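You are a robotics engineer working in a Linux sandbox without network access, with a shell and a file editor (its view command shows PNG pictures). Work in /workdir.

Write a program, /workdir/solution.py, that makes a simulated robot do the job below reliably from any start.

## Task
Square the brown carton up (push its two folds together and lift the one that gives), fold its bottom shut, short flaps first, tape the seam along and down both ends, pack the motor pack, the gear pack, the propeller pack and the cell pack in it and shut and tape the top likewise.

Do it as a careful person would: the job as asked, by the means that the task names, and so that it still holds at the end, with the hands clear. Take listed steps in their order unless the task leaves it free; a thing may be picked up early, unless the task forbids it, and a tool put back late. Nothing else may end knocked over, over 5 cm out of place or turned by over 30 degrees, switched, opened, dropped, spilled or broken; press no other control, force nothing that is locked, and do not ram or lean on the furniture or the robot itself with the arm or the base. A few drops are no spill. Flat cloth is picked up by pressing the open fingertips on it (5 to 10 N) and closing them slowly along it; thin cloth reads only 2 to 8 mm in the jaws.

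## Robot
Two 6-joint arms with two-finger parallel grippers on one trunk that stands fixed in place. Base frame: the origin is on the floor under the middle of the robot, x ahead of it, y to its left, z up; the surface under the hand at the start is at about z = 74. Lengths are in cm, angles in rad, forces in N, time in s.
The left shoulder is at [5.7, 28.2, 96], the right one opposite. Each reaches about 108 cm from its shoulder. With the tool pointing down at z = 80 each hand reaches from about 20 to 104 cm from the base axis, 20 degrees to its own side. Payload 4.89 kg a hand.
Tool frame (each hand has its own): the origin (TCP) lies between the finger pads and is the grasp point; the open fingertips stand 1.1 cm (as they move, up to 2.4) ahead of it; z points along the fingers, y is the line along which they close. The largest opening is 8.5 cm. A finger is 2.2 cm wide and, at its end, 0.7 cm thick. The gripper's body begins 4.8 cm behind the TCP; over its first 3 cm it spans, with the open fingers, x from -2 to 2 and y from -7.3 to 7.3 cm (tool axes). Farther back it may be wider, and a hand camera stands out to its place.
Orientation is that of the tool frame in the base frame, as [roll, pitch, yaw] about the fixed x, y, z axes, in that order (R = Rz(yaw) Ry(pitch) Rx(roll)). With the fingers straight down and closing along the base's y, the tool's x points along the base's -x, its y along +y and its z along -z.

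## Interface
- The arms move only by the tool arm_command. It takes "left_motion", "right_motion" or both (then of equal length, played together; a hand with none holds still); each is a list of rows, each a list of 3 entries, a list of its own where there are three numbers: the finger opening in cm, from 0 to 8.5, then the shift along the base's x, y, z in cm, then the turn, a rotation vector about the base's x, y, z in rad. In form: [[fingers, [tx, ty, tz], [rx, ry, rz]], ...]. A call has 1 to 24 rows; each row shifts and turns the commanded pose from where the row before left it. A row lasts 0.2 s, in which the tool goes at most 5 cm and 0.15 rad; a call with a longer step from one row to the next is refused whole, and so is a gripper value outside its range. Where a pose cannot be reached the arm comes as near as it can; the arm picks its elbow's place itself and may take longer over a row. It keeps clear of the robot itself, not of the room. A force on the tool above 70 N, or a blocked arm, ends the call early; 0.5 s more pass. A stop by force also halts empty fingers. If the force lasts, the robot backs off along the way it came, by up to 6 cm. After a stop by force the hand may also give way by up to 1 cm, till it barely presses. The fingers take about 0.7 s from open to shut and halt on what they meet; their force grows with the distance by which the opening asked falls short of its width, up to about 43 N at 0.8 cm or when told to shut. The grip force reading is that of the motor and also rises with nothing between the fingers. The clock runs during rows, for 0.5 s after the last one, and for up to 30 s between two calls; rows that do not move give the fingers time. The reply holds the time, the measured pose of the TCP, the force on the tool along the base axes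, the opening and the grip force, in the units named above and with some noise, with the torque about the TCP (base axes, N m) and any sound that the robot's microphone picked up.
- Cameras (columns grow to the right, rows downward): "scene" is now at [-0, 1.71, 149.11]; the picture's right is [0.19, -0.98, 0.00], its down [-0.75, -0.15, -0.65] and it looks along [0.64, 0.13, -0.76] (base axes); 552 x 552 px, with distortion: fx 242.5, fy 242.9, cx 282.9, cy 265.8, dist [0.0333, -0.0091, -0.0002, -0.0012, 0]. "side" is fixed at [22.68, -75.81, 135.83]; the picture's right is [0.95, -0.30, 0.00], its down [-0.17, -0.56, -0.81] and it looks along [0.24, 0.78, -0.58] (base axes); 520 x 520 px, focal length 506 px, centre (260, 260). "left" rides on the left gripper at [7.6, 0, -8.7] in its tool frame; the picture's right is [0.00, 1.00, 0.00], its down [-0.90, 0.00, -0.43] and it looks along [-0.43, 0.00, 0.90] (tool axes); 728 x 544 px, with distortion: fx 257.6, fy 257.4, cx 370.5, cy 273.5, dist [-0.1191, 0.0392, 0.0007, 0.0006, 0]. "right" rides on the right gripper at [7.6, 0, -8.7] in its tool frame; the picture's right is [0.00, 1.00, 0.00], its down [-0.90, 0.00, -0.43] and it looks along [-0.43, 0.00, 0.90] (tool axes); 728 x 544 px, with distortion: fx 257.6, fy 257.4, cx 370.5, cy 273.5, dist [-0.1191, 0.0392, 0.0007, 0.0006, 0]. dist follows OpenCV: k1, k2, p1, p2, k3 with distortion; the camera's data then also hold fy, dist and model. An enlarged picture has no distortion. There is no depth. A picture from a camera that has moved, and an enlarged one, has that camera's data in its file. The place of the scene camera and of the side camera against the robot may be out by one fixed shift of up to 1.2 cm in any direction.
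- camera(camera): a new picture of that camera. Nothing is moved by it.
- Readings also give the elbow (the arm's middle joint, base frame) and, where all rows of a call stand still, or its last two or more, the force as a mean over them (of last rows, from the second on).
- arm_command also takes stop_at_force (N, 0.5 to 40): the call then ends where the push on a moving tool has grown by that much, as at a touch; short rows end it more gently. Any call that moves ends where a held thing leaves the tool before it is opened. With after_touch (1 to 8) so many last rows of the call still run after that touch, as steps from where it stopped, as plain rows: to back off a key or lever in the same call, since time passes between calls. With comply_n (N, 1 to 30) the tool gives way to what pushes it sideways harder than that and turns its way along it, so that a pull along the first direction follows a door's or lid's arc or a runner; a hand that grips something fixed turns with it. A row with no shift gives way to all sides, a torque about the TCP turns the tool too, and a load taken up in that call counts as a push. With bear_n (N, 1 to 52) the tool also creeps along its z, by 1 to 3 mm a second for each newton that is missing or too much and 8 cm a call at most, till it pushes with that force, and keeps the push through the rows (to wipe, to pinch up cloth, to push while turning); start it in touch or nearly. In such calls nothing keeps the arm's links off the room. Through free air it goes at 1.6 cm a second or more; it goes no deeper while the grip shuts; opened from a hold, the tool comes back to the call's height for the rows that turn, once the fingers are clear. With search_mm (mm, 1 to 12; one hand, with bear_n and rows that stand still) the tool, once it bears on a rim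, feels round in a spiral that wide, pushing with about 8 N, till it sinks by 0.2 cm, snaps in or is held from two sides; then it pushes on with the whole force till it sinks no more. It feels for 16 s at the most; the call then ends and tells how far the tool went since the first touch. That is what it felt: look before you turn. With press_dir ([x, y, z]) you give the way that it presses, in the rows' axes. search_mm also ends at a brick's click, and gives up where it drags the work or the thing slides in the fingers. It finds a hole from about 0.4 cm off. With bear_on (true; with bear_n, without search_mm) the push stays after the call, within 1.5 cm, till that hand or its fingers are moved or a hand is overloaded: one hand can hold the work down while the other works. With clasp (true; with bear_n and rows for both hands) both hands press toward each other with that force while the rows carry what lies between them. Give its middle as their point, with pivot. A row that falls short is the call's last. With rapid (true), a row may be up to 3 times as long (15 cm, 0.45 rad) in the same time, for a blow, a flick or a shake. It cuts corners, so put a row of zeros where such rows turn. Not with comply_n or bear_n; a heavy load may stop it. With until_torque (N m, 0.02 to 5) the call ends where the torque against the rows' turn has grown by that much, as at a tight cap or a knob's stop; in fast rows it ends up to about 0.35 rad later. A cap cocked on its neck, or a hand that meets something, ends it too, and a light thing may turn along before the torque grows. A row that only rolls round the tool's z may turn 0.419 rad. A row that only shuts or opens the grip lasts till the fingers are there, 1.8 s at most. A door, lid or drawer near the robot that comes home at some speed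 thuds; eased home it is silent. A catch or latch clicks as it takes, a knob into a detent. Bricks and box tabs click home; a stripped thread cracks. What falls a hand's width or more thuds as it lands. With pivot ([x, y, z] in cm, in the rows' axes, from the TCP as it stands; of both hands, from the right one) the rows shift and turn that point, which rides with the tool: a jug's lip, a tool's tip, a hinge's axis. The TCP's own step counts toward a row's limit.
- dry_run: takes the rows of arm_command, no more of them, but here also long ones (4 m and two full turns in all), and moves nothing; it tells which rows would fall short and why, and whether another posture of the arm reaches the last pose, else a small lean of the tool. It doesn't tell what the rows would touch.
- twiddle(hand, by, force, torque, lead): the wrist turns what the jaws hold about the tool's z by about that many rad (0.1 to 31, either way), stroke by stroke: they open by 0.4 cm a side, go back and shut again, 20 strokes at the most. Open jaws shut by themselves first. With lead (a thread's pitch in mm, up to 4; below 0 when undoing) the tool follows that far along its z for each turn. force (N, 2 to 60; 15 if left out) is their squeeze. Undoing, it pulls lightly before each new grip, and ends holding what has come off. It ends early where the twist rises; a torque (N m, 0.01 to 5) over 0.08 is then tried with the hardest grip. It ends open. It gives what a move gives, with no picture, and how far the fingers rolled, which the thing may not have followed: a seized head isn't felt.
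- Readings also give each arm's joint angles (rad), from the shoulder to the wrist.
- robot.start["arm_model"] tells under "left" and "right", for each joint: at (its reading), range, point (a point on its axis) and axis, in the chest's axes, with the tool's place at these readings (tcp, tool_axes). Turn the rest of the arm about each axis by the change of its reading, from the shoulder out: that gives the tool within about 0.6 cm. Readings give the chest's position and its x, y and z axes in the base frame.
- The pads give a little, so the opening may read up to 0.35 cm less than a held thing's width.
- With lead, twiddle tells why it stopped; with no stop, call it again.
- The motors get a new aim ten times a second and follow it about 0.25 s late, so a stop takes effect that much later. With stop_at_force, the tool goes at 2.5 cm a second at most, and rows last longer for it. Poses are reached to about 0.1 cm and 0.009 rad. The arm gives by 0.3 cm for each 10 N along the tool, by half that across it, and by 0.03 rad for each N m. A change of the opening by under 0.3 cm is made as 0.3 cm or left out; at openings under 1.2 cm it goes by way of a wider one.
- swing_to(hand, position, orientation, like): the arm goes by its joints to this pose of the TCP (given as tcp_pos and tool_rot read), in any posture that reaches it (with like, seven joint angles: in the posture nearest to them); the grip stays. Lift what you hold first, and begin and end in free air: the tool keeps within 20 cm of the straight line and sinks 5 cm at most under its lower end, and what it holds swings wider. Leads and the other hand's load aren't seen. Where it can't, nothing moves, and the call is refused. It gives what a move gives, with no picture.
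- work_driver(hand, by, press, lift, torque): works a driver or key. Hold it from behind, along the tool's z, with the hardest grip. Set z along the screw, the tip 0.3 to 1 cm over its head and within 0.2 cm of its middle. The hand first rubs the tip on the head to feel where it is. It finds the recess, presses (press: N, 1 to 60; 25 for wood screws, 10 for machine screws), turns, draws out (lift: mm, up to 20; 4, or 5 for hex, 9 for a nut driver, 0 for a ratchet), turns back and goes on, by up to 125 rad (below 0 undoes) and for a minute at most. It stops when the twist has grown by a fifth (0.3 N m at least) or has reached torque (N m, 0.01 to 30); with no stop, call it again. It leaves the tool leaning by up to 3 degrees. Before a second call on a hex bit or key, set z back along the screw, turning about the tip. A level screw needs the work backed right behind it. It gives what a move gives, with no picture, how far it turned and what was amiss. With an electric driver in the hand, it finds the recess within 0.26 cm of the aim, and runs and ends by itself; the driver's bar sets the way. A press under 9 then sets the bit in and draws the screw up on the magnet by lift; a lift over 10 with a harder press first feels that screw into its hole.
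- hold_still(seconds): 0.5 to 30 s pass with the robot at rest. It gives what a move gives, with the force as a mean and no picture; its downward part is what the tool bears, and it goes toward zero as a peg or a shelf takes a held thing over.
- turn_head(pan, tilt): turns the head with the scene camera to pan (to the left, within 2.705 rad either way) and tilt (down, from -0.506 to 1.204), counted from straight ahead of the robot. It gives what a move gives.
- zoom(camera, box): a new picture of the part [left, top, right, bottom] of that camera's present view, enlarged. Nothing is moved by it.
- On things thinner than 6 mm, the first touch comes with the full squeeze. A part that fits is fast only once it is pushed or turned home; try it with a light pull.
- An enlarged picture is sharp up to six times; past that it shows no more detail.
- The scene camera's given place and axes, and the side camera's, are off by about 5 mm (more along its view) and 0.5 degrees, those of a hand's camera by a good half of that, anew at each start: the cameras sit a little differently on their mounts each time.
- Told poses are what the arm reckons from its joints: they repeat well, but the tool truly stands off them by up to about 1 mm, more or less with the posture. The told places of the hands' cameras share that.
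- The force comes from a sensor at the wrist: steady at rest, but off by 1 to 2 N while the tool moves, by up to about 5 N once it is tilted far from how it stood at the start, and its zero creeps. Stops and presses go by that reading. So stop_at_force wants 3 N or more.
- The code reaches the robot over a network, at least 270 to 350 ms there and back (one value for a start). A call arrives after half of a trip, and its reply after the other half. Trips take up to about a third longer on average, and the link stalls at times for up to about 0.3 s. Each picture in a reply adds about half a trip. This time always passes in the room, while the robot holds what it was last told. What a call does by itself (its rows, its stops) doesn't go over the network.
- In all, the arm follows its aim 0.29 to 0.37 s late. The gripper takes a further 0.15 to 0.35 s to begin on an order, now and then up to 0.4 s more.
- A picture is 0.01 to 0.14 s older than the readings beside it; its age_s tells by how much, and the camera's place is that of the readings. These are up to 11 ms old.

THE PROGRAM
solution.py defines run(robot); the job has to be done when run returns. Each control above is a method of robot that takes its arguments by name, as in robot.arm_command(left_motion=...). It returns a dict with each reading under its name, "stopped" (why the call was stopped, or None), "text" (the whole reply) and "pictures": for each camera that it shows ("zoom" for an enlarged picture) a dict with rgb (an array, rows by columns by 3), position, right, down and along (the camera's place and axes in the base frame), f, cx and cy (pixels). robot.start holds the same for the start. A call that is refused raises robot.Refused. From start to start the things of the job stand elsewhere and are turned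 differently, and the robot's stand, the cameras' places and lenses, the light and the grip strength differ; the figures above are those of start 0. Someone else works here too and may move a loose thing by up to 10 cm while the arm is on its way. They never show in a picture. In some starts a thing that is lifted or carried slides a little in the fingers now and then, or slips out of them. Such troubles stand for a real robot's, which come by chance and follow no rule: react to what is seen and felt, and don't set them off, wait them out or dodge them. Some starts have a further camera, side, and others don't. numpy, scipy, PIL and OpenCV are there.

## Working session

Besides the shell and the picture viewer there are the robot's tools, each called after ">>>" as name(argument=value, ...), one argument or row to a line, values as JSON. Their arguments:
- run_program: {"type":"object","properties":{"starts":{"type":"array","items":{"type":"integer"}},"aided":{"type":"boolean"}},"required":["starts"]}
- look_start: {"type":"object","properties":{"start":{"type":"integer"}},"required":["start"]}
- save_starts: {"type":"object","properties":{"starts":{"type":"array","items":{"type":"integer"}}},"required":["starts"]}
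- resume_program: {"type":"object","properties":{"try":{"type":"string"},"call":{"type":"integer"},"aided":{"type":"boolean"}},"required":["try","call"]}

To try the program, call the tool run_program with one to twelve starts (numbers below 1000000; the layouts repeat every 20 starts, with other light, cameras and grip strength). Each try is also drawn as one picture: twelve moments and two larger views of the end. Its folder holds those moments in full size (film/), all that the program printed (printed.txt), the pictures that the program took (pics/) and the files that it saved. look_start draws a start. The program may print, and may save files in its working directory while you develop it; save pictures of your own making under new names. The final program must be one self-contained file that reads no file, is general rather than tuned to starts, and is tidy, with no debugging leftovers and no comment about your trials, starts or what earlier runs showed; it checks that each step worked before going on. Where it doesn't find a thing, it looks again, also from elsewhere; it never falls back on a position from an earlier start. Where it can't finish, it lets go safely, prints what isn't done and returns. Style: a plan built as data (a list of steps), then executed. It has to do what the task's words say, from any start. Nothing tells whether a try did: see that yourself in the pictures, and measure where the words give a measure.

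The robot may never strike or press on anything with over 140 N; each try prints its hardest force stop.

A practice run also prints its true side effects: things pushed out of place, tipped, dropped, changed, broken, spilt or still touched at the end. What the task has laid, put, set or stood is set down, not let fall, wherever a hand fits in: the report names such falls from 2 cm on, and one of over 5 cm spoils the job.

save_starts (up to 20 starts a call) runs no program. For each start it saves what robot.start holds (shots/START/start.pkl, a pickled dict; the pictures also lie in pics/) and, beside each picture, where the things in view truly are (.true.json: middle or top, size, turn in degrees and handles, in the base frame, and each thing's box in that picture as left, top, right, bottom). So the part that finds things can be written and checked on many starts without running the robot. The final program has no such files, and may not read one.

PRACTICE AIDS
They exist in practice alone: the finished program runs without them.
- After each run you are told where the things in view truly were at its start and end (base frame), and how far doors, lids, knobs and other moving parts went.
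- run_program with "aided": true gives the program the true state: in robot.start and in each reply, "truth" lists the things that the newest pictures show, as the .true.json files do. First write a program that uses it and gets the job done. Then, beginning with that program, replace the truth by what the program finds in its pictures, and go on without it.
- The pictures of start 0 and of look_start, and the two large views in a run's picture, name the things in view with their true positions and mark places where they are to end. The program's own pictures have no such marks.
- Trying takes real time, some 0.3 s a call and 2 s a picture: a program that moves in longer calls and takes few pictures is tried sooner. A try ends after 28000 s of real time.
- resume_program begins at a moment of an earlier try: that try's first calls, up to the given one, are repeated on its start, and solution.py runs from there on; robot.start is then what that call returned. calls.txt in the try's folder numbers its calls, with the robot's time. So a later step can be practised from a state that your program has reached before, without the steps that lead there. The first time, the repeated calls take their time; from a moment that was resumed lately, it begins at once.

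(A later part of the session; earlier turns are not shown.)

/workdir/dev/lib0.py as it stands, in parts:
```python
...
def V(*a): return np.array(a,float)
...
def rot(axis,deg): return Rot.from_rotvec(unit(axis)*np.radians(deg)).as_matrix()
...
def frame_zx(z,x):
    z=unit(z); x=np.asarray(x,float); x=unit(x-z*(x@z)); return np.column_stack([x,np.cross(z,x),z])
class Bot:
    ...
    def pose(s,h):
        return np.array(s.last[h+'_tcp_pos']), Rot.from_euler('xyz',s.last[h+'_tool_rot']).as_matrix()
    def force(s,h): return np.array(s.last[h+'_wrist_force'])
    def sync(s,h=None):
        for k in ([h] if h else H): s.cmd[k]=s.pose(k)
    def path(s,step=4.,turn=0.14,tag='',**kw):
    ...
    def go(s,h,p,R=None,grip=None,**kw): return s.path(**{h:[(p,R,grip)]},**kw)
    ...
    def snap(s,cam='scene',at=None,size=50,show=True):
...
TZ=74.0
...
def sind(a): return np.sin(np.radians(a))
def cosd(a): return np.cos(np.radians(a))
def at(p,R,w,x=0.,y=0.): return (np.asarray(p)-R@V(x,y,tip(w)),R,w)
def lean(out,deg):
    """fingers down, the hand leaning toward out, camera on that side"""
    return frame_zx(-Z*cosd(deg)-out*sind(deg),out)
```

```bash
cd /workdir; ls; ls runs; cat dev/lib0.py; cat dev/e7.py; nproc; free -g
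```

```text
dev
pics
runs
shots
solution.py
start0
002_start0
003_start17
004_start17
005_start17
006_start17
007_start17
008_start17
009_start17
010_start17
011_start17
012_start17
013_start17
014_start17
import numpy as np, cv2
from scipy.spatial.transform import Rotation as Rot
from PIL import Image
np.set_printoptions(precision=2,suppress=True,linewidth=200)
H=('left','right')
def V(*a): return np.array(a,float)
X,Y,Z=np.eye(3)
def unit(v): v=np.asarray(v,float); return v/np.linalg.norm(v)
def rot(axis,deg): return Rot.from_rotvec(unit(axis)*np.radians(deg)).as_matrix()
def frame(z,y):
    z=unit(z); y=np.asarray(y,float); y=unit(y-z*(y@z)); return np.column_stack([np.cross(y,z),y,z])
def frame_zx(z,x):
    z=unit(z); x=np.asarray(x,float); x=unit(x-z*(x@z)); return np.column_stack([x,np.cross(z,x),z])
class Bot:
    def __init__(s,robot):
        s.r=robot; s.last=robot.start; s.grip={h:min(8.5,max(0,robot.start[h+'_gripper_width'])) for h in H}
        s.cmd={h:s.pose(h) for h in H}; s.T={}; s.quiet=False
        s.note(robot.start)
    def note(s,r):
        for t in r.get('truth',[]) or []: s.T[t['name'].replace('brown carton ','')]=t
    def pose(s,h):
        return np.array(s.last[h+'_tcp_pos']), Rot.from_euler('xyz',s.last[h+'_tool_rot']).as_matrix()
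    def force(s,h): return np.array(s.last[h+'_wrist_force'])
    def sync(s,h=None):
        for k in ([h] if h else H): s.cmd[k]=s.pose(k)
    def path(s,step=4.,turn=0.14,tag='',**kw):
        ways={h:kw.pop(h) for h in H if h in kw}
        n=max(len(w) for w in ways.values())
        rows={h:[] for h in ways}; cur={h:s.cmd[h] for h in ways}
        for i in range(n):
            seg={}
            m=1
            for h,w in ways.items():
                e=w[min(i,len(w)-1)]
                p=cur[h][0] if e[0] is None else np.asarray(e[0],float)
                R=cur[h][1] if len(e)<2 or e[1] is None else e[1]
                if len(e)>2 and e[2] is not None: s.grip[h]=e[2]
                d=p-cur[h][0]; rv=Rot.from_matrix(R@cur[h][1].T).as_rotvec()
                m=max(m,int(np.ceil(max(np.linalg.norm(d)/step,np.linalg.norm(rv)/turn)-1e-6)))
                seg[h]=(d,rv); cur[h]=(p,R)
            for h,(d,rv) in seg.items(): rows[h]+= [[float(s.grip[h]),[float(x) for x in d/m],[float(x) for x in rv/m]]]*m
        N=len(next(iter(rows.values())))
        stopped=None
        for i in range(0,N,24):
            s.last=s.r.arm_command(**{h+'_motion':rows[h][i:i+24] for h in rows},**kw)
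            stopped=s.last['stopped']
            for line in s.last['text'].split('\n'):
                if 'sound' in line or 'hear' in line or 'microphone' in line: print('   ',line)
            if stopped: break
        for h in ways:
            s.cmd[h]=s.pose(h) if stopped or 'bear_n' in kw or 'comply_n' in kw else cur[h]
        if not s.quiet:
            out=f'{s.last["clock"]:.0f}s {tag}'
            for h in ways:
                q,Q=s.pose(h); e=np.linalg.norm(q-cur[h][0]); er=Rot.from_matrix(cur[h][1]@Q.T).magnitude()
                out+=f' {h[0].upper()}{q} F{s.force(h)} w{s.last[h+"_gripper_width"]:.1f}'+(f' ERR {q-cur[h][0]} {er:.2f}' if e>0.3 or er>0.03 else '')
            if stopped: out+=' STOP '+str(stopped)[11:60]
            print(out)
        return stopped
    def go(s,h,p,R=None,grip=None,**kw): return s.path(**{h:[(p,R,grip)]},**kw)
    def by(s,h,d,**kw): return s.go(h,s.cmd[h][0]+np.asarray(d,float),**kw)
    def set_grip(s,h,w): return s.path(**{h:[(None,None,w)]},tag='grip')
    def cam(s,cam):
        if cam=='scene':
            pan,tilt=s.last['head pan, tilt']
            if getattr(s,'sc',None) is None or s.sc[0]!=(pan,tilt):
                p=s.r.start.get('pictures',{})
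                s.sc=((pan,tilt),p['scene'] if 'scene' in p and list(s.r.start['head pan, tilt'])==[pan,tilt] else s.r.camera(camera='scene')['pictures']['scene'])
            return s.sc[1]
        if cam=='side':
            if getattr(s,'sd',None) is None: s.sd=s.r.start.get('pictures',{}).get('side') or s.r.camera(camera='side')['pictures']['side']
            return s.sd
        p,R=s.pose(cam)
        return dict(position=p+R@CAM,right=R@Y,down=R@V(-0.903,0,-0.43),along=R@ALONG,f=257.,cx=364,cy=272,rgb=np.zeros((544,728)))
    def snap(s,cam='scene',at=None,size=50,show=True):
        if at is None: r=s.r.camera(camera=cam)
        else:
            c=s.cam(cam); h,w=c['rgb'].shape[:2]
            d=np.asarray(at)-c['position']; zc=d@c['along']; u=c['cx']+c['f']*(d@c['right'])/zc; v=c['cy']+c['f']*(d@c['down'])/zc; k=c['f']*size/2/zc
            r=s.r.zoom(camera=cam,box=[int(max(0,u-k)),int(max(0,v-k)),int(min(w-1,u+k)),int(min(h-1,v+k))])
        s.T={}; s.note(r)
        if show and s.T:
            out='   T'
            for k in('brown carton','blue tape gun'):
                c=s.T.get(k)
                if c: out+=f" {k[:5]}{c['centre']} {c['yaw']:.0f} {c['tilt']}"
            out+=' '+' '.join(sorted(''.join(w[0] for w in k.split())+f"={t['now']:.0f}" for k,t in s.T.items() if 'now' in t))
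            out+=''.join(' '+str(t) for k,t in s.T.items() if 'tape' in k and 'gun' not in k)
            print(out)
        return r
CAM=V(7.6,0,-8.7); ALONG=V(-0.43,0,0.903)
def look_pose(target,dirn,dist,right):
    a=unit(dirn); r=np.asarray(right,float); r=unit(r-a*(r@a)); d=np.cross(a,r)
    M=np.column_stack([r,d,a]); Mt=np.column_stack([V(0,1,0),V(-0.903,0,-0.43),ALONG])
    R=M@Mt.T
    U,_,Vt=np.linalg.svd(R); R=U@Vt
    return np.asarray(target)-a*dist-R@CAM,R

def gunpose(roller,t,aw):
    a=np.radians(aw); h=np.cos(a)*t+np.sin(a)*Z; gx=-h; gy=-np.sin(a)*t+np.cos(a)*Z
    G=np.column_stack([gx,gy,np.cross(gx,gy)]); return roller-G@V(23.55,-3.35,0),G
TZ=74.0
def tip(w): return -3.28+np.sqrt(5.7**2-(w/2-0.5)**2)
def sind(a): return np.sin(np.radians(a))
def cosd(a): return np.cos(np.radians(a))
def at(p,R,w,x=0.,y=0.): return (np.asarray(p)-R@V(x,y,tip(w)),R,w)
def lean(out,deg):
    """fingers down, the hand leaning toward out, camera on that side"""
    return frame_zx(-Z*cosd(deg)-out*sind(deg),out)
def run(robot):
    b=Bot(robot)
    ex,ey=X,Y; O=V(50.5,-27.5,TZ)
    C=O+Z*8
    def P(y,z,x=0): return O+ey*y+Z*z+ex*x
    def L(y,z=0.2,t=0): return at(P(y,z),lean(ey,t),6,-1.1)
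    wr=7.5
    def Rr(y,z=0.2,yaw=0,t=15):
        R=rot(Z,-yaw)@rot(ey,t)@lean(-ey,0)
        s=np.sign(R[:,1]@rot(Z,-yaw)@ex)
        return at(P(y,z,0.4),R,wr,-1.1,s*wr/2)
    b.quiet=True
    b.path(left=[L(20,18),L(20,0.25)],right=[Rr(-20,18),Rr(-20,0.4)],step=5)
    b.quiet=False
    b.path(left=[L(17.2,0.25)],right=[Rr(-17.2,0.4)],step=0.5)
    W=[(6,.8,0,0),(10,.65,0,0),(15,.5,0,0),(20,.35,0,0),(30,.2,0,0),(45,0,0,0),(55,0,5,0),(60,0,10,30),(65,0,15,60),(70,0,20,90),(80,0,30,90),(90,0,30,90)]
    l=[];r=[]
    for th,pre,t,yaw in W:
        yl=18.1-7.5*min(1,(1-cosd(th)))
        l.append(L(yl-pre,0.25+2.2*sind(t),t)); r.append(Rr(yl-21.2-0.5*sind(th)-15*cosd(th)+pre,15*sind(th)-0.1-max(0,th-45)/45*0.8,yaw))
    b.path(left=l[:5],right=r[:5],step=0.6)
    b.path(left=l[5:],right=r[5:],step=1.2)
    b.snap('scene',C)
    b.by('right',V(0,0,-2),stop_at_force=4,step=0.3)
    b.by('right',V(0,0,-0.15))
    b.path(left=[L(18,8,25),L(22,18,0)],step=4)
    b.snap('scene',C)
    pr=b.cmd['right'][0]
    f=lambda a:-15*cosd(a)*ey+15*sind(a)*Z
    b.path(right=[(pr+f(a)-f(90),) for a in (95,100,105,110,120,130,140)],step=1)
    b.snap('scene',C)
    b.path(right=[(pr+f(a)-f(90)+Z*0.3,) for a in (130,120,110,100,85)]+[(pr+Z*5-ey*2,)],step=2)
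    b.snap('scene',C)
    for t in b.T.values():
        if 'wall' in t['name'] or t['name']=='brown carton': print(t['name'],t['centre'],t.get('pivot'))
2
               total        used        free      shared  buff/cache   available
Mem:               3           0           3           0           0           3
Swap:              0           0           0
```

```bash
cd /workdir; ls runs/014_start17 runs/014_start17/pics runs/014_start17/film; cat runs/014_start17/printed.txt | tail -60; cat dev/kin.py; cat dev/cam.py; cat dev/mont.py
```

```text
runs/014_start17:
calls.txt
film
film.png
pics
printed.txt
solution.py

runs/014_start17/film:
00_0s.png
01_0s.png
02_6s.png
03_6s.png
04_15s.png
05_15s.png
06_20s.png
07_20s.png
08_25s.png
09_25s.png
10_30s.png
11_30s.png

runs/014_start17/pics:
000_left.json
000_left.png
000_right.json
000_right.png
000_scene.json
000_scene.png
000_side.json
000_side.png
007_zoom.json
007_zoom.png
012_zoom.json
012_zoom.png
014_zoom.json
014_zoom.png
017_zoom.json
017_zoom.png
6s  L[50.49 -8.51 76.07] F[-1.8 23.2  4.9] w6.0 ERR [-0.01  0.69 -0.02] 0.02 R[ 47.73 -46.48  76.83] F[  0.2 -22.    0.4] w7.6 ERR [ 0.09 -0.68  0.1 ] 0.03
10s  L[50.5  -9.29 76.05] F[-0.2  7.3  1.7] w6.0 R[ 47.67 -45.98  83.76] F[-0.2 -4.4  0.3] w7.5
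15s  L[ 50.43 -15.04  76.31] F[ 0.2  1.7 -3. ] w6.0 R[ 49.81 -35.39  90.49] F[-0.1 -2.4  2.1] w7.7
   T brown[50.5, -27.5, 74.8] -90 3 bbf=0 btf=0 bw=89 fbf=0 lbf=0 ltf=0 lw=91 rbf=-0 rtf=-0 rw=91
17s  R[ 49.85 -35.43  90.44] F[ 0.2 -1.9  0.9] w7.6 ERR [ 0.05 -0.09  2.01] 0.00 STOP row 2 (right hand): the force on the tool changed
18s  R[ 49.84 -35.41  90.42] F[ 1.  -2.   4.8] w7.6
20s  L[50.4  -4.36 93.78] F[0.1 0.4 0.2] w6.0
   T brown[50.4, -20.3, 74.2] -90 0 blue [55.6, -59.4, 76.9] 0 0 bbf=0 btf=0 bw=143 fbf=0 ftf=0 lbf=-0 ltf=-0 lw=37 rbf=0
25s  R[ 49.74 -23.84  84.9 ] F[ 0.  -0.6  0.5] w7.5
   T brown[50.4, -20.2, 74.2] -90 0 bbf=0 btf=0 bw=149 fbf=0 ftf=0 lbf=-0 ltf=-0 lw=31 rbf=0
29s  R[ 49.75 -37.33  95.29] F[ 0.1 -0.4  0.1] w7.5
   T brown[50.4, -20.2, 74.2] -90 0 blue [55.6, -59.4, 76.9] 0 0 bbf=0 btf=0 bw=149 fbf=0 ftf=0 lbf=-0 ltf=-0 lw=31 rbf=0
brown carton [50.4, -20.2, 74.2] None
brown carton back wall [50.4, -33.1, 82.2] [50.4, -43.6, 82.0]
brown carton left wall [50.4, -16.1, 78.4] [50.4, -22.6, 82.0]
class Arm:
    def __init__(s,start,h):
        m=start['arm_model'][h]; s.idx=[0,1,3,4,5,6]
        C=np.array(start['chest axes'],float).T; o=np.array(start['chest position'],float)
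        s.q0=np.array(m['at'])[s.idx]; s.lim=np.array(m['range'])[s.idx]
        s.pt=np.array(m['point'])[s.idx]@C.T+o; s.ax=np.array([unit(a) for a in np.array(m['axis'])[s.idx]])@C.T
        s.p0=C@np.array(m['tcp'])+o; s.R0=Rot.from_matrix(C@np.array(m['tool_axes']).T).as_matrix()
    def fk(s,q):
        R=np.eye(3); t=np.zeros(3); pts=[]; axs=[]
        for a,p,d in zip(s.ax,s.pt,q-s.q0):
            pts.append(R@p+t); axs.append(R@a)
            Q=cv2.Rodrigues(a*d)[0]; t=R@(p-Q@p)+t; R=R@Q
        return R@s.p0+t,R@s.R0,np.array(pts),np.array(axs)
    def ik(s,p,R,q,it=40):
        q=np.array(q,float)
        for _ in range(it):
            P,Q,pts,axs=s.fk(q)
            e=np.r_[(p-P)/30,cv2.Rodrigues(R@Q.T)[0].ravel()]
            n=np.linalg.norm(e)
            if n<1e-4: break
            J=np.vstack([np.cross(axs,P-pts).T/30,axs.T])
            dq=np.linalg.solve(J.T@J+1e-4*np.eye(6),J.T@e); q+=dq*min(1,0.3/np.abs(dq).max())
        return q,n
    def follow(s,poses,q):
        out=[]
        for p,R in poses:
            P,Q=s.fk(q)[:2]; rv=Rot.from_matrix(R@Q.T).as_rotvec(); n=int(max(np.linalg.norm(p-P)/6,np.linalg.norm(rv)/0.25))+1
            for k in range(1,n+1): q,e=s.ik(P+(p-P)*k/n,Rot.from_rotvec(rv*k/n).as_matrix()@Q,q)
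            out.append((q,e))
        return out
import json,numpy as np,cv2
def load(f):
    c=json.load(open(f[:-4]+'.json')); c['rgb']=cv2.imread(f)[:,:,::-1].copy()
    for k in('position','right','down','along'): c[k]=np.array(c[k],float)
    return c
def proj(c,P):
    P=np.atleast_2d(P)-c['position']; z=P@c['along']; x=P@c['right']/z; y=P@c['down']/z
    if c.get('dist'):
        k1,k2,p1,p2,k3=c['dist']; r2=x*x+y*y; g=1+k1*r2+k2*r2**2+k3*r2**3
        x,y=x*g+2*p1*x*y+p2*(r2+2*x*x),y*g+p1*(r2+2*y*y)+2*p2*x*y
    return np.stack([c['cx']+c['f']*x,c['cy']+c.get('fy',c['f'])*y],-1)
def ray(c,u,v):
    if c.get('dist'):
        K=np.array([[c['f'],0,c['cx']],[0,c.get('fy',c['f']),c['cy']],[0,0,1]])
        x,y=cv2.undistortPoints(np.array([[[u,v]]],float),K,np.array(c['dist'],float))[0,0]
    else: x,y=(u-c['cx'])/c['f'],(v-c['cy'])/c.get('fy',c['f'])
    d=c['along']+x*c['right']+y*c['down']; return d/np.linalg.norm(d)
def onz(c,u,v,z):
    d=ray(c,u,v); return c['position']+d*(z-c['position'][2])/d[2]
def tri(obs):
    A=np.zeros((3,3));b=np.zeros(3)
    for c,u,v in obs:
        d=ray(c,u,v); M=np.eye(3)-np.outer(d,d); A+=M; b+=M@c['position']
    p=np.linalg.solve(A,b); return p,[float(np.linalg.norm(proj(c,p)[0]-(u,v)).round(1)) for c,u,v in obs]
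import sys
from PIL import Image, ImageDraw
def mont(files,out,cols=2,w=None):
    ims=[Image.open(f).convert('RGB') for f in files]
    if w: ims=[i.resize((w,int(i.height*w/i.width)),Image.LANCZOS) for i in ims]
    W=max(i.width for i in ims); H=max(i.height for i in ims)
    rows=(len(ims)+cols-1)//cols
    m=Image.new('RGB',(W*cols,H*rows))
    for k,(i,f) in enumerate(zip(ims,files)):
        ImageDraw.Draw(i).text((3,3),f.split('/')[-1],fill=(255,255,0))
        m.paste(i,((k%cols)*W,(k//cols)*H))
    m.save(out)
if __name__=='__main__':
    mont(sys.argv[3:],'/workdir/pics/m.png',int(sys.argv[1]),int(sys.argv[2]) or None)
```

```bash
cd /workdir; python3 dev/mont.py 2 600 runs/014_start17/pics/007_zoom.png runs/014_start17/pics/012_zoom.png runs/014_start17/film/05_15s.png runs/014_start17/film/07_20s.png; cat runs/014_start17/calls.txt | head -30
```

```text
1 4.0 s arm_command
2 6.1 s arm_command
3 9.9 s arm_command
4 15.0 s arm_command
5 15.3 s zoom
6 16.7 s arm_command
7 17.9 s arm_command
8 20.2 s arm_command
9 20.5 s zoom
10 25.0 s arm_command
11 25.3 s zoom
12 29.0 s arm_command
13 29.3 s zoom
```

View /workdir/pics/m.png

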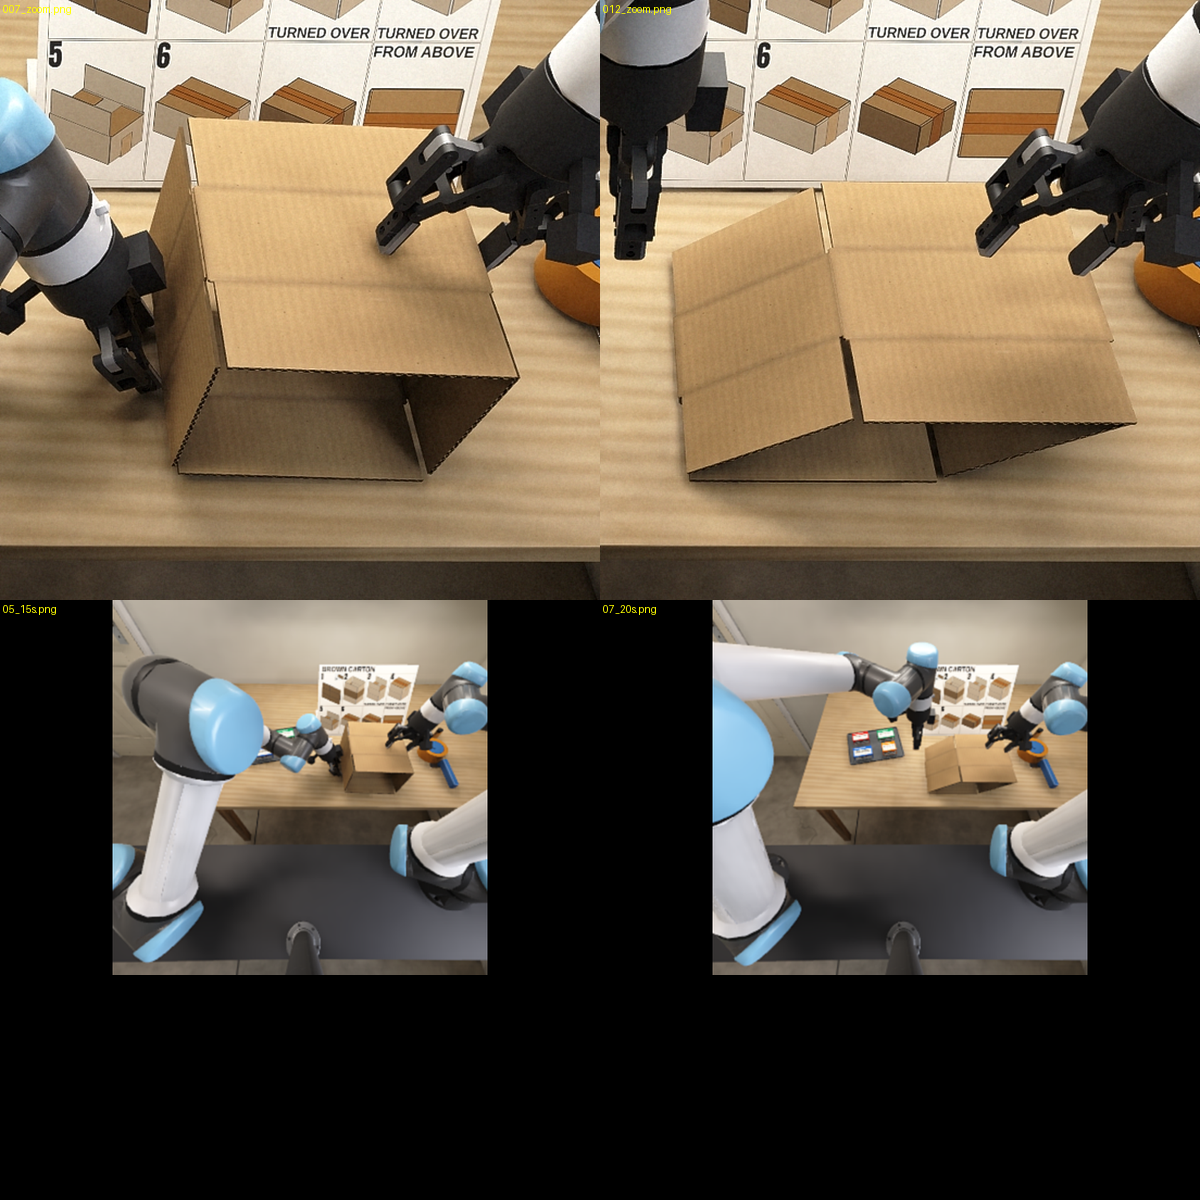

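```bash
cd /workdir/dev; cat > e8.py <<'EOF'
def run(robot):
    b=Bot(robot)
    ex,ey=X,Y; O=V(50.5,-27.5,TZ)
    C=O+Z*8
    def P(y,z,x=0): return O+ey*y+Z*z+ex*x
    def L(y,z=0.2,t=0): return at(P(y,z),lean(ey,t),6,-1.1)
    wr=7.5
    def Rr(y,z=0.2,yaw=0,t=15):
        R=rot(Z,-yaw)@rot(ey,t)@lean(-ey,0)
        s=np.sign(R[:,1]@rot(Z,-yaw)@ex)
        return at(P(y,z,0.4),R,wr,-1.1,s*wr/2)
    b.quiet=True
    b.path(left=[L(20,18),L(20,0.25)],right=[Rr(-20,18),Rr(-20,0.4)],step=5)
    b.quiet=False
    b.path(left=[L(17.2,0.25)],right=[Rr(-17.2,0.4)],step=0.5)
    W=[(6,.8,0,0),(10,.65,0,0),(15,.5,0,0),(20,.35,0,0),(30,.2,0,0),(45,0,0,0),(55,0,5,0),(60,0,10,30),(65,0,15,60),(70,0,20,90),(80,0,28,90),(90,0,35,90),(98,0,43,90),(106,0,45,90)]
    l=[];r=[]
    def yl(th): return 18.1-15*min(1,(1-cosd(th)))
    def corner(th): return yl(th)-21.2-0.5*sind(th)-15*cosd(th),15*sind(th)-0.1-min(1,max(0,th-45)/45)*0.9
    for th,pre,t,yaw in W:
        zc=0.25+2.2*sind(t)
        l.append(L(yl(th)-pre-zc*cosd(th)/sind(th)*(t>0),zc,t)); y,z=corner(th); r.append(Rr(y+pre,z,yaw))
    b.path(left=l[:5],right=r[:5],step=0.6)
    b.path(left=l[5:12],right=r[5:12],step=1.5)
    b.snap('scene',C)
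    b.path(left=l[12:],right=r[12:],step=1)
    b.snap('scene',C)
    b.path(left=[L(yl(90)+3,2.5,45),L(yl(90)+10,9,40),L(yl(90)+22,18,10)],step=4)
    b.snap('scene',C)
    b.path(right=[Rr(*corner(a),90) for a in (112,120,130,141)],step=1.5)
    b.snap('scene',C)
    b.path(right=[Rr(corner(a)[0],corner(a)[1]+0.3,90) for a in (130,120,110,100,90,80)]+[Rr(corner(80)[0]-2,22,90)],step=2)
    b.snap('scene',C)
EOF
cat lib0.py e8.py > ../solution.py
```

```text
(no output)
```

>>> run_program(
  starts=[17],
  aided=true,
)

```text
start 17: the program ran to its end; ended at 27 s after 13 calls; force stops 0; side effects: kit carton back is still touched; picture: runs/015_start17/film.png
truly, at the start (base frame, cm): brown carton middle [50.5, -20.0, 74.2], turned -90.0 degrees; motor pack middle [67.3, 20.5, 75.9], turned -78.0 degrees; brown carton inside top [46.5, -20.0, 81.8], turned -90.0 degrees; gear pack middle [58.5, 18.6, 75.7], turned -78.0 degrees; propeller pack middle [69.9, 8.8, 75.6], turned -78.0 degrees; cell pack middle [61.1, 6.9, 76.0], turned -78.0 degrees; packing tray middle [64.2, 13.7, 74.7], turned -168.0 degrees; brown carton back top flap middle [58.9, -35.0, 75.1], turned to 0.0 degrees (shut 90.0, open 0.0); carton leaflet middle [80.5, -27.5, 87.3], turned -90.0 degrees; brown carton back wall middle [50.5, -35.0, 75.1], turned to 178.0 degrees (shut 90.0, open 0.0); brown carton front top flap middle [58.9, -20.0, 74.2], turned to 0.0 degrees (shut 90.0, open 0.0); brown carton back bottom flap middle [42.1, -35.0, 75.1], turned to 0.0 degrees (shut 90.0, open 0.0); brown carton left top flap middle [58.5, -17.0, 74.8], turned to 0.0 degrees (shut 90.0, open 0.0); brown carton left wall middle [50.5, -17.0, 74.8], turned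 to 2.0 degrees (shut 90.0, open 0.0); blue tape gun middle [55.6, -59.4, 76.9], turned 0.0 degrees; brown carton front bottom flap middle [42.1, -20.0, 74.2], turned to 0.0 degrees (shut 90.0, open 0.0)
truly, at the end (base frame, cm): brown carton middle [50.5, -33.0, 74.2], turned -90.0 degrees; motor pack middle [67.3, 20.5, 75.9], turned -78.0 degrees; brown carton inside top [46.5, -33.0, 81.8], turned -90.0 degrees; gear pack middle [58.5, 18.6, 75.7], turned -78.0 degrees; propeller pack middle [69.9, 8.8, 75.6], turned -78.0 degrees; cell pack middle [61.1, 6.9, 76.0], turned -78.0 degrees; brown carton right wall middle [50.5, -39.7, 80.9], turned to 121.4 degrees (shut 90.0, open 0.0); brown carton back wall middle [50.4, -25.2, 87.3], turned to 58.6 degrees (shut 90.0, open 0.0); brown carton right bottom flap middle [42.5, -39.8, 80.8], turned to -0.0 degrees (shut 90.0, open 0.0); brown carton back bottom flap middle [42.0, -25.2, 87.3], turned to 0.0 degrees (shut 90.0, open 0.0); brown carton right top flap middle [58.5, -39.7, 80.8], turned to -0.0 degrees (shut 90.0, open 0.0); brown carton back top flap middle [58.8, -25.2, 87.3], turned to 0.0 degrees (shut 90.0, open 0.0); brown carton front bottom flap middle [42.1, -33.0, 74.2], turned to 0.1 degrees (shut 90.0, open 0.0); brown carton front top flap middle [58.8, -33.0, 74.2], turned to 0.0 degrees (shut 90.0, open 0.0); brown carton left wall middle [50.4, -18.4, 80.7], turned to 121.4 degrees (shut 90.0, open 0.0); brown carton left bottom flap middle [42.4, -18.5, 80.7], turned to 0.0 degrees (shut 90.0, open 0.0)
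truly, parts that move: brown carton back top flap turns from 90 (shut) to 0 (open) degrees: 0 at the start, 0 to 0 on the way, 0 at the end; brown carton back wall turns from 90 (shut) to 0 (open) degrees: 178 at the start, 45 to 178 on the way, 58.6 at the end; brown carton front top flap turns from 90 (shut) to 0 (open) degrees: 0 at the start, 0 to 0 on the way, 0 at the end; brown carton back bottom flap turns from 90 (shut) to 0 (open) degrees: 0 at the start, 0 to 0 on the way, 0 at the end; brown carton left top flap turns from 90 (shut) to 0 (open) degrees: 0 at the start, 0 to 0 on the way, 0 at the end; brown carton left wall turns from 90 (shut) to 0 (open) degrees: 2 at the start, 2 to 135 on the way, 121.4 at the end; brown carton front bottom flap turns from 90 (shut) to 0 (open) degrees: 0 at the start, 0 to 0.1 on the way, 0.1 at the end; brown carton left bottom flap turns from 90 (shut) to 0 (open) degrees: 0 at the start, 0 to 0 on the way, 0 at the end
6s  L[50.5  -8.49 76.07] F[-2.  23.1  5.2] w6.0 ERR [ 0.    0.71 -0.02] 0.02 R[ 47.73 -46.48  76.8 ] F[ -0.1 -21.3   0. ] w7.6 ERR [ 0.09 -0.68  0.07] 0.03
10s  L[ 50.51 -10.37  76.04] F[-0.1  6.6  1.3] w6.0 R[ 47.63 -46.9   83.76] F[ 0.  -3.6  0.3] w7.5
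15s  L[ 50.46 -22.42  76.33] F[-0.1  1.6 -3.4] w6.0 R[ 49.82 -42.93  90.48] F[ 0.1 -1.8  3.2] w7.7
   T brown[50.5, -34.9, 74.8] -90 4 bbf=0 btf=0 bw=89 fbf=0 ftf=0 lbf=0 ltf=0 lw=91 rbf=-0 rw=91
18s  L[ 50.5  -21.79  76.34] F[-1.2  0.3 -2.3] w6.0 R[ 49.76 -38.69  89.75] F[-0.1 -1.8  1.8] w7.6 STOP row 6 (right hand): the held thing left the tool;
   T brown[50.4, -35.0, 74.5] -90 2 bbf=0 btf=0 bw=72 fbf=0 ftf=0 lbf=0 ltf=0 lw=108 rbf=-0 rw=108
21s  L[50.5  -0.98 93.59] F[ 0.   0.6 -0.3] w6.0
   T brown[50.4, -33.8, 74.2] -90 0 bbf=0 btf=0 bw=79 fbf=0 ftf=0 lbf=0 ltf=0 lw=101 rbf=-0 rw=101
25s  R[ 49.98 -31.24  85.61] F[-2.9 -9.4 23. ] w7.8 ERR [ 0.18 -0.24  0.84] 0.01
   T brown[50.6, -32.7, 74.2] -90 0 bbf=0 btf=0 bw=45 fbf=0 ftf=0 lbf=0 lw=135 rbf=-0 rtf=-0 rw=135
27s  R[ 49.77 -34.17  87.9 ] F[ 0.2 -0.2  0.7] w7.4 ERR [ -0.03  10.66 -10.43] 0.00 STOP row 4 (right hand): the held thing left the tool;
   T brown[50.5, -33.0, 74.2] -90 0 bbf=0 btf=0 bw=59 fbf=0 ftf=0 lbf=0 lw=121 rbf=-0 rtf=-0 rw=121
```

```bash
cd /workdir/dev; python3 - <<'EOF'
s=open('lib0.py').read()
i=s.index('    def path(s'); j=s.index('    def go(s')
new='''    def path(s,step=4.,turn=0.14,tag='',**kw):
        ways={h:kw.pop(h) for h in H if h in kw}
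        n=max(len(w) for w in ways.values())
        seq={h:[] for h in ways}; cur={h:s.cmd[h] for h in ways}
        for i in range(n):
            seg={}
            m=1
            for h,w in ways.items():
                e=w[min(i,len(w)-1)]
                p=cur[h][0] if e[0] is None else np.asarray(e[0],float)
                R=cur[h][1] if len(e)<2 or e[1] is None else e[1]
                if len(e)>2 and e[2] is not None: s.grip[h]=e[2]
                d=p-cur[h][0]; rv=Rot.from_matrix(R@cur[h][1].T).as_rotvec()
                m=max(m,int(np.ceil(max(np.linalg.norm(d)/step,np.linalg.norm(rv)/turn)-1e-6)))
                seg[h]=(d,rv,cur[h]); cur[h]=(p,R)
            for h,(d,rv,(p,R)) in seg.items(): seq[h]+=[(p+d*k/m,Rot.from_rotvec(rv*k/m).as_matrix()@R,s.grip[h]) for k in range(1,m+1)]
        N=len(next(iter(seq.values())))
        stopped=None; i=0
        while i<N:
            rows={}
            for h in ways:
                p,R=s.cmd[h]; rows[h]=[]
                for q,Q,g in seq[h][i:i+24]:
                    d=q-p; rv=Rot.from_matrix(Q@R.T).as_rotvec()
                    d*=min(1,4.99/max(1e-9,np.linalg.norm(d))); rv*=min(1,0.149/max(1e-9,np.linalg.norm(rv)))
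                    rows[h].append([float(g),d.tolist(),rv.tolist()]); p,R=p+d,Rot.from_rotvec(rv).as_matrix()@R
                s.cmd[h]=(p,R)
            s.last=s.r.arm_command(**{h+'_motion':rows[h] for h in rows},**kw)
            stopped=s.last['stopped']
            for line in s.last['text'].split('\\n'):
                if 'sound' in line or 'hear' in line or 'microphone' in line: print('   ',line)
            if stopped or 'bear_n' in kw or 'comply_n' in kw:
                for h in ways: s.sync(h)
            if stopped and 'left the tool' in stopped:
                print('    (left the tool)',stopped[:20])
                i+=int(stopped.split()[1]); stopped=None; continue
            if stopped: break
            i+=24
        if not s.quiet:
            out=f'{s.last["clock"]:.0f}s {tag}'
            for h in ways:
                q,Q=s.pose(h); e=np.linalg.norm(q-cur[h][0]); er=Rot.from_matrix(cur[h][1]@Q.T).magnitude()
                out+=f' {h[0].upper()}{q} F{s.force(h)} w{s.last[h+"_gripper_width"]:.1f}'+(f' ERR {q-cur[h][0]} {er:.2f}' if e>0.3 or er>0.03 else '')
            if stopped: out+=' STOP '+str(stopped)[11:60]
            print(out)
        return stopped
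'''
open('lib0.py','w').write(s[:i]+new+s[j:])
EOF
cat ../runs/015_start17/calls.txt
cat > e9.py <<'EOF'
def run(robot):
    b=Bot(robot)
    ex,ey=X,Y; O=V(50.5,-27.5,TZ)
    C=O+Z*8
    def P(y,z,x=0): return O+ey*y+Z*z+ex*x
    wr=7.5
    def Rr(y,z=0.2,yaw=0,t=15):
        R=rot(Z,-yaw)@rot(ey,t)@lean(-ey,0)
        s=np.sign(R[:,1]@rot(Z,-yaw)@ex)
        return at(P(y,z,0.4),R,wr,-1.1,s*wr/2)
    def corner(th): return 4.3-21.2-0.5*sind(th)-15*cosd(th)-0.9*cosd(th)/sind(th)*-1,15*sind(th)-1.0
    for m in (112,118,124,130):
        b.path(right=[Rr(*corner(a),90) for a in np.linspace(104,m,4)],step=1.5)
        b.snap('scene',C)
        b.path(right=[Rr(corner(a)[0],corner(a)[1]+0.1,90) for a in np.linspace(m,100,8)],step=1)
        b.snap('scene',C)
EOF
cat lib0.py e9.py > ../solution.py
```

```text
1 4.0 s arm_command
2 6.2 s arm_command
3 9.9 s arm_command
4 15.0 s arm_command
5 15.3 s zoom
6 17.7 s arm_command
7 18.1 s zoom
8 20.7 s arm_command
9 21.1 s zoom
10 24.7 s arm_command
11 25.1 s zoom
12 26.7 s arm_command
13 27.0 s zoom
```

>>> resume_program(
  try="runs/015_start17",
  call=9,
  aided=true,
)

```text
start 17: the program crashed; ended at 32 s after 8 calls; force stops 0; side effects: kit carton right is still touched; picture: runs/016_start17/film.png
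truly, at the start (base frame, cm): brown carton middle [50.5, -20.0, 74.2], turned -90.0 degrees; motor pack middle [67.3, 20.5, 75.9], turned -78.0 degrees; brown carton inside top [46.5, -20.0, 81.8], turned -90.0 degrees; gear pack middle [58.5, 18.6, 75.7], turned -78.0 degrees; propeller pack middle [69.9, 8.8, 75.6], turned -78.0 degrees; cell pack middle [61.1, 6.9, 76.0], turned -78.0 degrees; packing tray middle [64.2, 13.7, 74.7], turned -168.0 degrees; brown carton back top flap middle [58.9, -35.0, 75.1], turned to 0.0 degrees (shut 90.0, open 0.0); carton leaflet middle [80.5, -27.5, 87.3], turned -90.0 degrees; brown carton back wall middle [50.5, -35.0, 75.1], turned to 178.0 degrees (shut 90.0, open 0.0); brown carton front top flap middle [58.9, -20.0, 74.2], turned to 0.0 degrees (shut 90.0, open 0.0); brown carton back bottom flap middle [42.1, -35.0, 75.1], turned to 0.0 degrees (shut 90.0, open 0.0); brown carton left top flap middle [58.5, -17.0, 74.8], turned to 0.0 degrees (shut 90.0, open 0.0); brown carton left wall middle [50.5, -17.0, 74.8], turned to 2.0 degrees (shut 90.0, open 0.0); blue tape gun middle [55.6, -59.4, 76.9], turned 0.0 degrees; brown carton front bottom flap middle [42.1, -20.0, 74.2], turned to 0.0 degrees (shut 90.0, open 0.0)
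truly, at the end (base frame, cm): brown carton middle [50.5, -25.7, 74.2], turned -90.0 degrees; motor pack middle [67.3, 20.5, 75.9], turned -78.0 degrees; brown carton inside top [46.6, -25.7, 81.8], turned -90.0 degrees; gear pack middle [58.5, 18.6, 75.7], turned -78.0 degrees; propeller pack middle [69.9, 8.8, 75.6], turned -78.0 degrees; cell pack middle [61.1, 6.9, 76.0], turned -78.0 degrees; brown carton back wall middle [50.5, -30.8, 88.6], turned to 110.0 degrees (shut 90.0, open 0.0); brown carton right wall middle [50.5, -38.9, 81.4], turned to 70.0 degrees (shut 90.0, open 0.0); brown carton back bottom flap middle [42.1, -30.8, 88.6], turned to 0.0 degrees (shut 90.0, open 0.0); brown carton right bottom flap middle [42.5, -38.9, 81.3], turned to -0.0 degrees (shut 90.0, open 0.0); brown carton back top flap middle [58.9, -30.8, 88.6], turned to 0.0 degrees (shut 90.0, open 0.0); brown carton right top flap middle [58.5, -38.9, 81.3], turned to -0.0 degrees (shut 90.0, open 0.0); brown carton left wall middle [50.5, -17.5, 81.5], turned to 70.0 degrees (shut 90.0, open 0.0); brown carton front bottom flap middle [42.1, -25.7, 74.2], turned to 0.1 degrees (shut 90.0, open 0.0); brown carton left top flap middle [58.5, -17.5, 81.5], turned to 0.0 degrees (shut 90.0, open 0.0); brown carton front top flap middle [58.9, -25.7, 74.2], turned to 0.0 degrees (shut 90.0, open 0.0)
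truly, parts that move: brown carton back top flap turns from 90 (shut) to 0 (open) degrees: 0 at the start, 0 to 0 on the way, 0 at the end; brown carton back wall turns from 90 (shut) to 0 (open) degrees: 178 at the start, 71.3 to 178 on the way, 110 at the end; brown carton front top flap turns from 90 (shut) to 0 (open) degrees: 0 at the start, 0 to 0 on the way, 0 at the end; brown carton back bottom flap turns from 90 (shut) to 0 (open) degrees: 0 at the start, 0 to 0 on the way, 0 at the end; brown carton left top flap turns from 90 (shut) to 0 (open) degrees: 0 at the start, 0 to 0 on the way, 0 at the end; brown carton left wall turns from 90 (shut) to 0 (open) degrees: 2 at the start, 2 to 108.7 on the way, 70 at the end; brown carton front bottom flap turns from 90 (shut) to 0 (open) degrees: 0 at the start, 0 to 0.1 on the way, 0.1 at the end; brown carton left bottom flap turns from 90 (shut) to 0 (open) degrees: 0 at the start, 0 to 0 on the way, 0 at the end
23s  R[ 49.79 -36.38  89.28] F[-0.5 -0.8  3.3] w7.6
   T brown[50.5, -33.2, 74.2] -90 0 bbf=0 btf=0 bw=71 fbf=0 ftf=0 lbf=0 ltf=0 lw=109 rbf=-0 rw=109
26s  R[ 49.84 -39.24  90.14] F[-0.4 -0.1 -0.3] w7.5
   T brown[50.5, -28.1, 74.2] -90 0 bbf=0 btf=0 bw=105 fbf=0 ftf=0 lbf=0 ltf=0 lw=75 rbf=-0 rw=75
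30s  R[ 49.84 -35.21  89.55] F[-3.6 -6.6 26.3] w8.1 ERR [ 0.04 -0.19  0.98] 0.02
   T brown[50.5, -25.7, 74.2] -90 0 bbf=0 btf=0 bw=100 fbf=0 ftf=0 lbf=0 ltf=0 lw=80 rbf=-0 rw=80
    (left the tool) stopped in row 7 (ri
Traceback (most recent call last):
  File "solution.py", line 136, in run
    b.path(right=[Rr(corner(a)[0],corner(a)[1]+0.1,90) for a in np.linspace(m,100,8)],step=1)
    ~~~~~~^^^^^^^^^^^^^^^^^^^^^^^^^^^^^^^^^^^^^^^^^^^^^^^^^^^^^^^^^^^^^^^^^^^^^^^^^^^^^^^^^^^
  File "solution.py", line 61, in path
    i+=int(stopped.split()[1]); stopped=None; continue
       ~~~^^^^^^^^^^^^^^^^^^^^
ValueError: invalid literal for int() with base 10: 'in'
```

```bash
cd /workdir/dev; sed -i 's/i+=int(stopped.split()\[1\])/i+=int(stopped.split()[3])/' lib0.py
cat >> lib0.py <<'EOF'

def clasp(c,u,half,phi,w=6,gam=60):
    """poses of both hands on the end walls of a carton with middle c"""
    f=np.cross(u,Z); d=cosd(phi)*Z+sind(phi)*f; out={}
    for h,s in (('left',1),('right',-1)):
        o=s*u; R=frame_zx(-(o*cosd(gam)+d*sind(gam)),o)
        out[h]=at(c+o*half,R,w,-1.1)
    return out
def both(seq): return {h:[s[h] for s in seq] for h in H}
def az(a): return V(cosd(a),sind(a),0)
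EOF
cat > e10.py <<'EOF'
def run(robot):
    b=Bot(robot)
    ex,ey=X,Y; O=V(50.5,-27.5,TZ)
    C=O+Z*8
    def P(y,z,x=0): return O+ey*y+Z*z+ex*x
    wr=7.5
    def Rr(y,z=0.2,yaw=0,t=15):
        R=rot(Z,-yaw)@rot(ey,t)@lean(-ey,0)
        s=np.sign(R[:,1]@rot(Z,-yaw)@ex)
        return at(P(y,z,0.4),R,wr,-1.1,s*wr/2)
    def corner(th,y0): return y0-21.2-0.5*sind(th)-15*cosd(th)+0.9*cosd(th)/sind(th),15*sind(th)-1.0
    m=125
    b.path(right=[Rr(*corner(a,y0),90) for a,y0 in ((110,4.3),(118,5),(m,7),(m,10.5))],step=1.5)
    b.snap('scene',C)
    b.path(right=[Rr(*corner(a,10.5),90) for a in np.linspace(m,96,10)]+[Rr(corner(96,10.5)[0]-1,16,90),Rr(-16,22,90)],step=1)
    b.snap('scene',C)
    c=np.array(b.T['brown carton']['centre']); c[2]=TZ+7.85
    b.path(**both([clasp(c+Z*12,ey,18,-40),clasp(c,ey,16,-60)]))
    b.snap('scene',C)
    b.path(**both([clasp(c,ey,11.2,-60)]),step=0.8)
    b.snap('scene',C)
    b.path(**both([clasp(c,ey,10.6,-60)]),step=0.2)
    b.snap('scene',C)
EOF
cat lib0.py e10.py > ../solution.py
```

```text
(no output)
```

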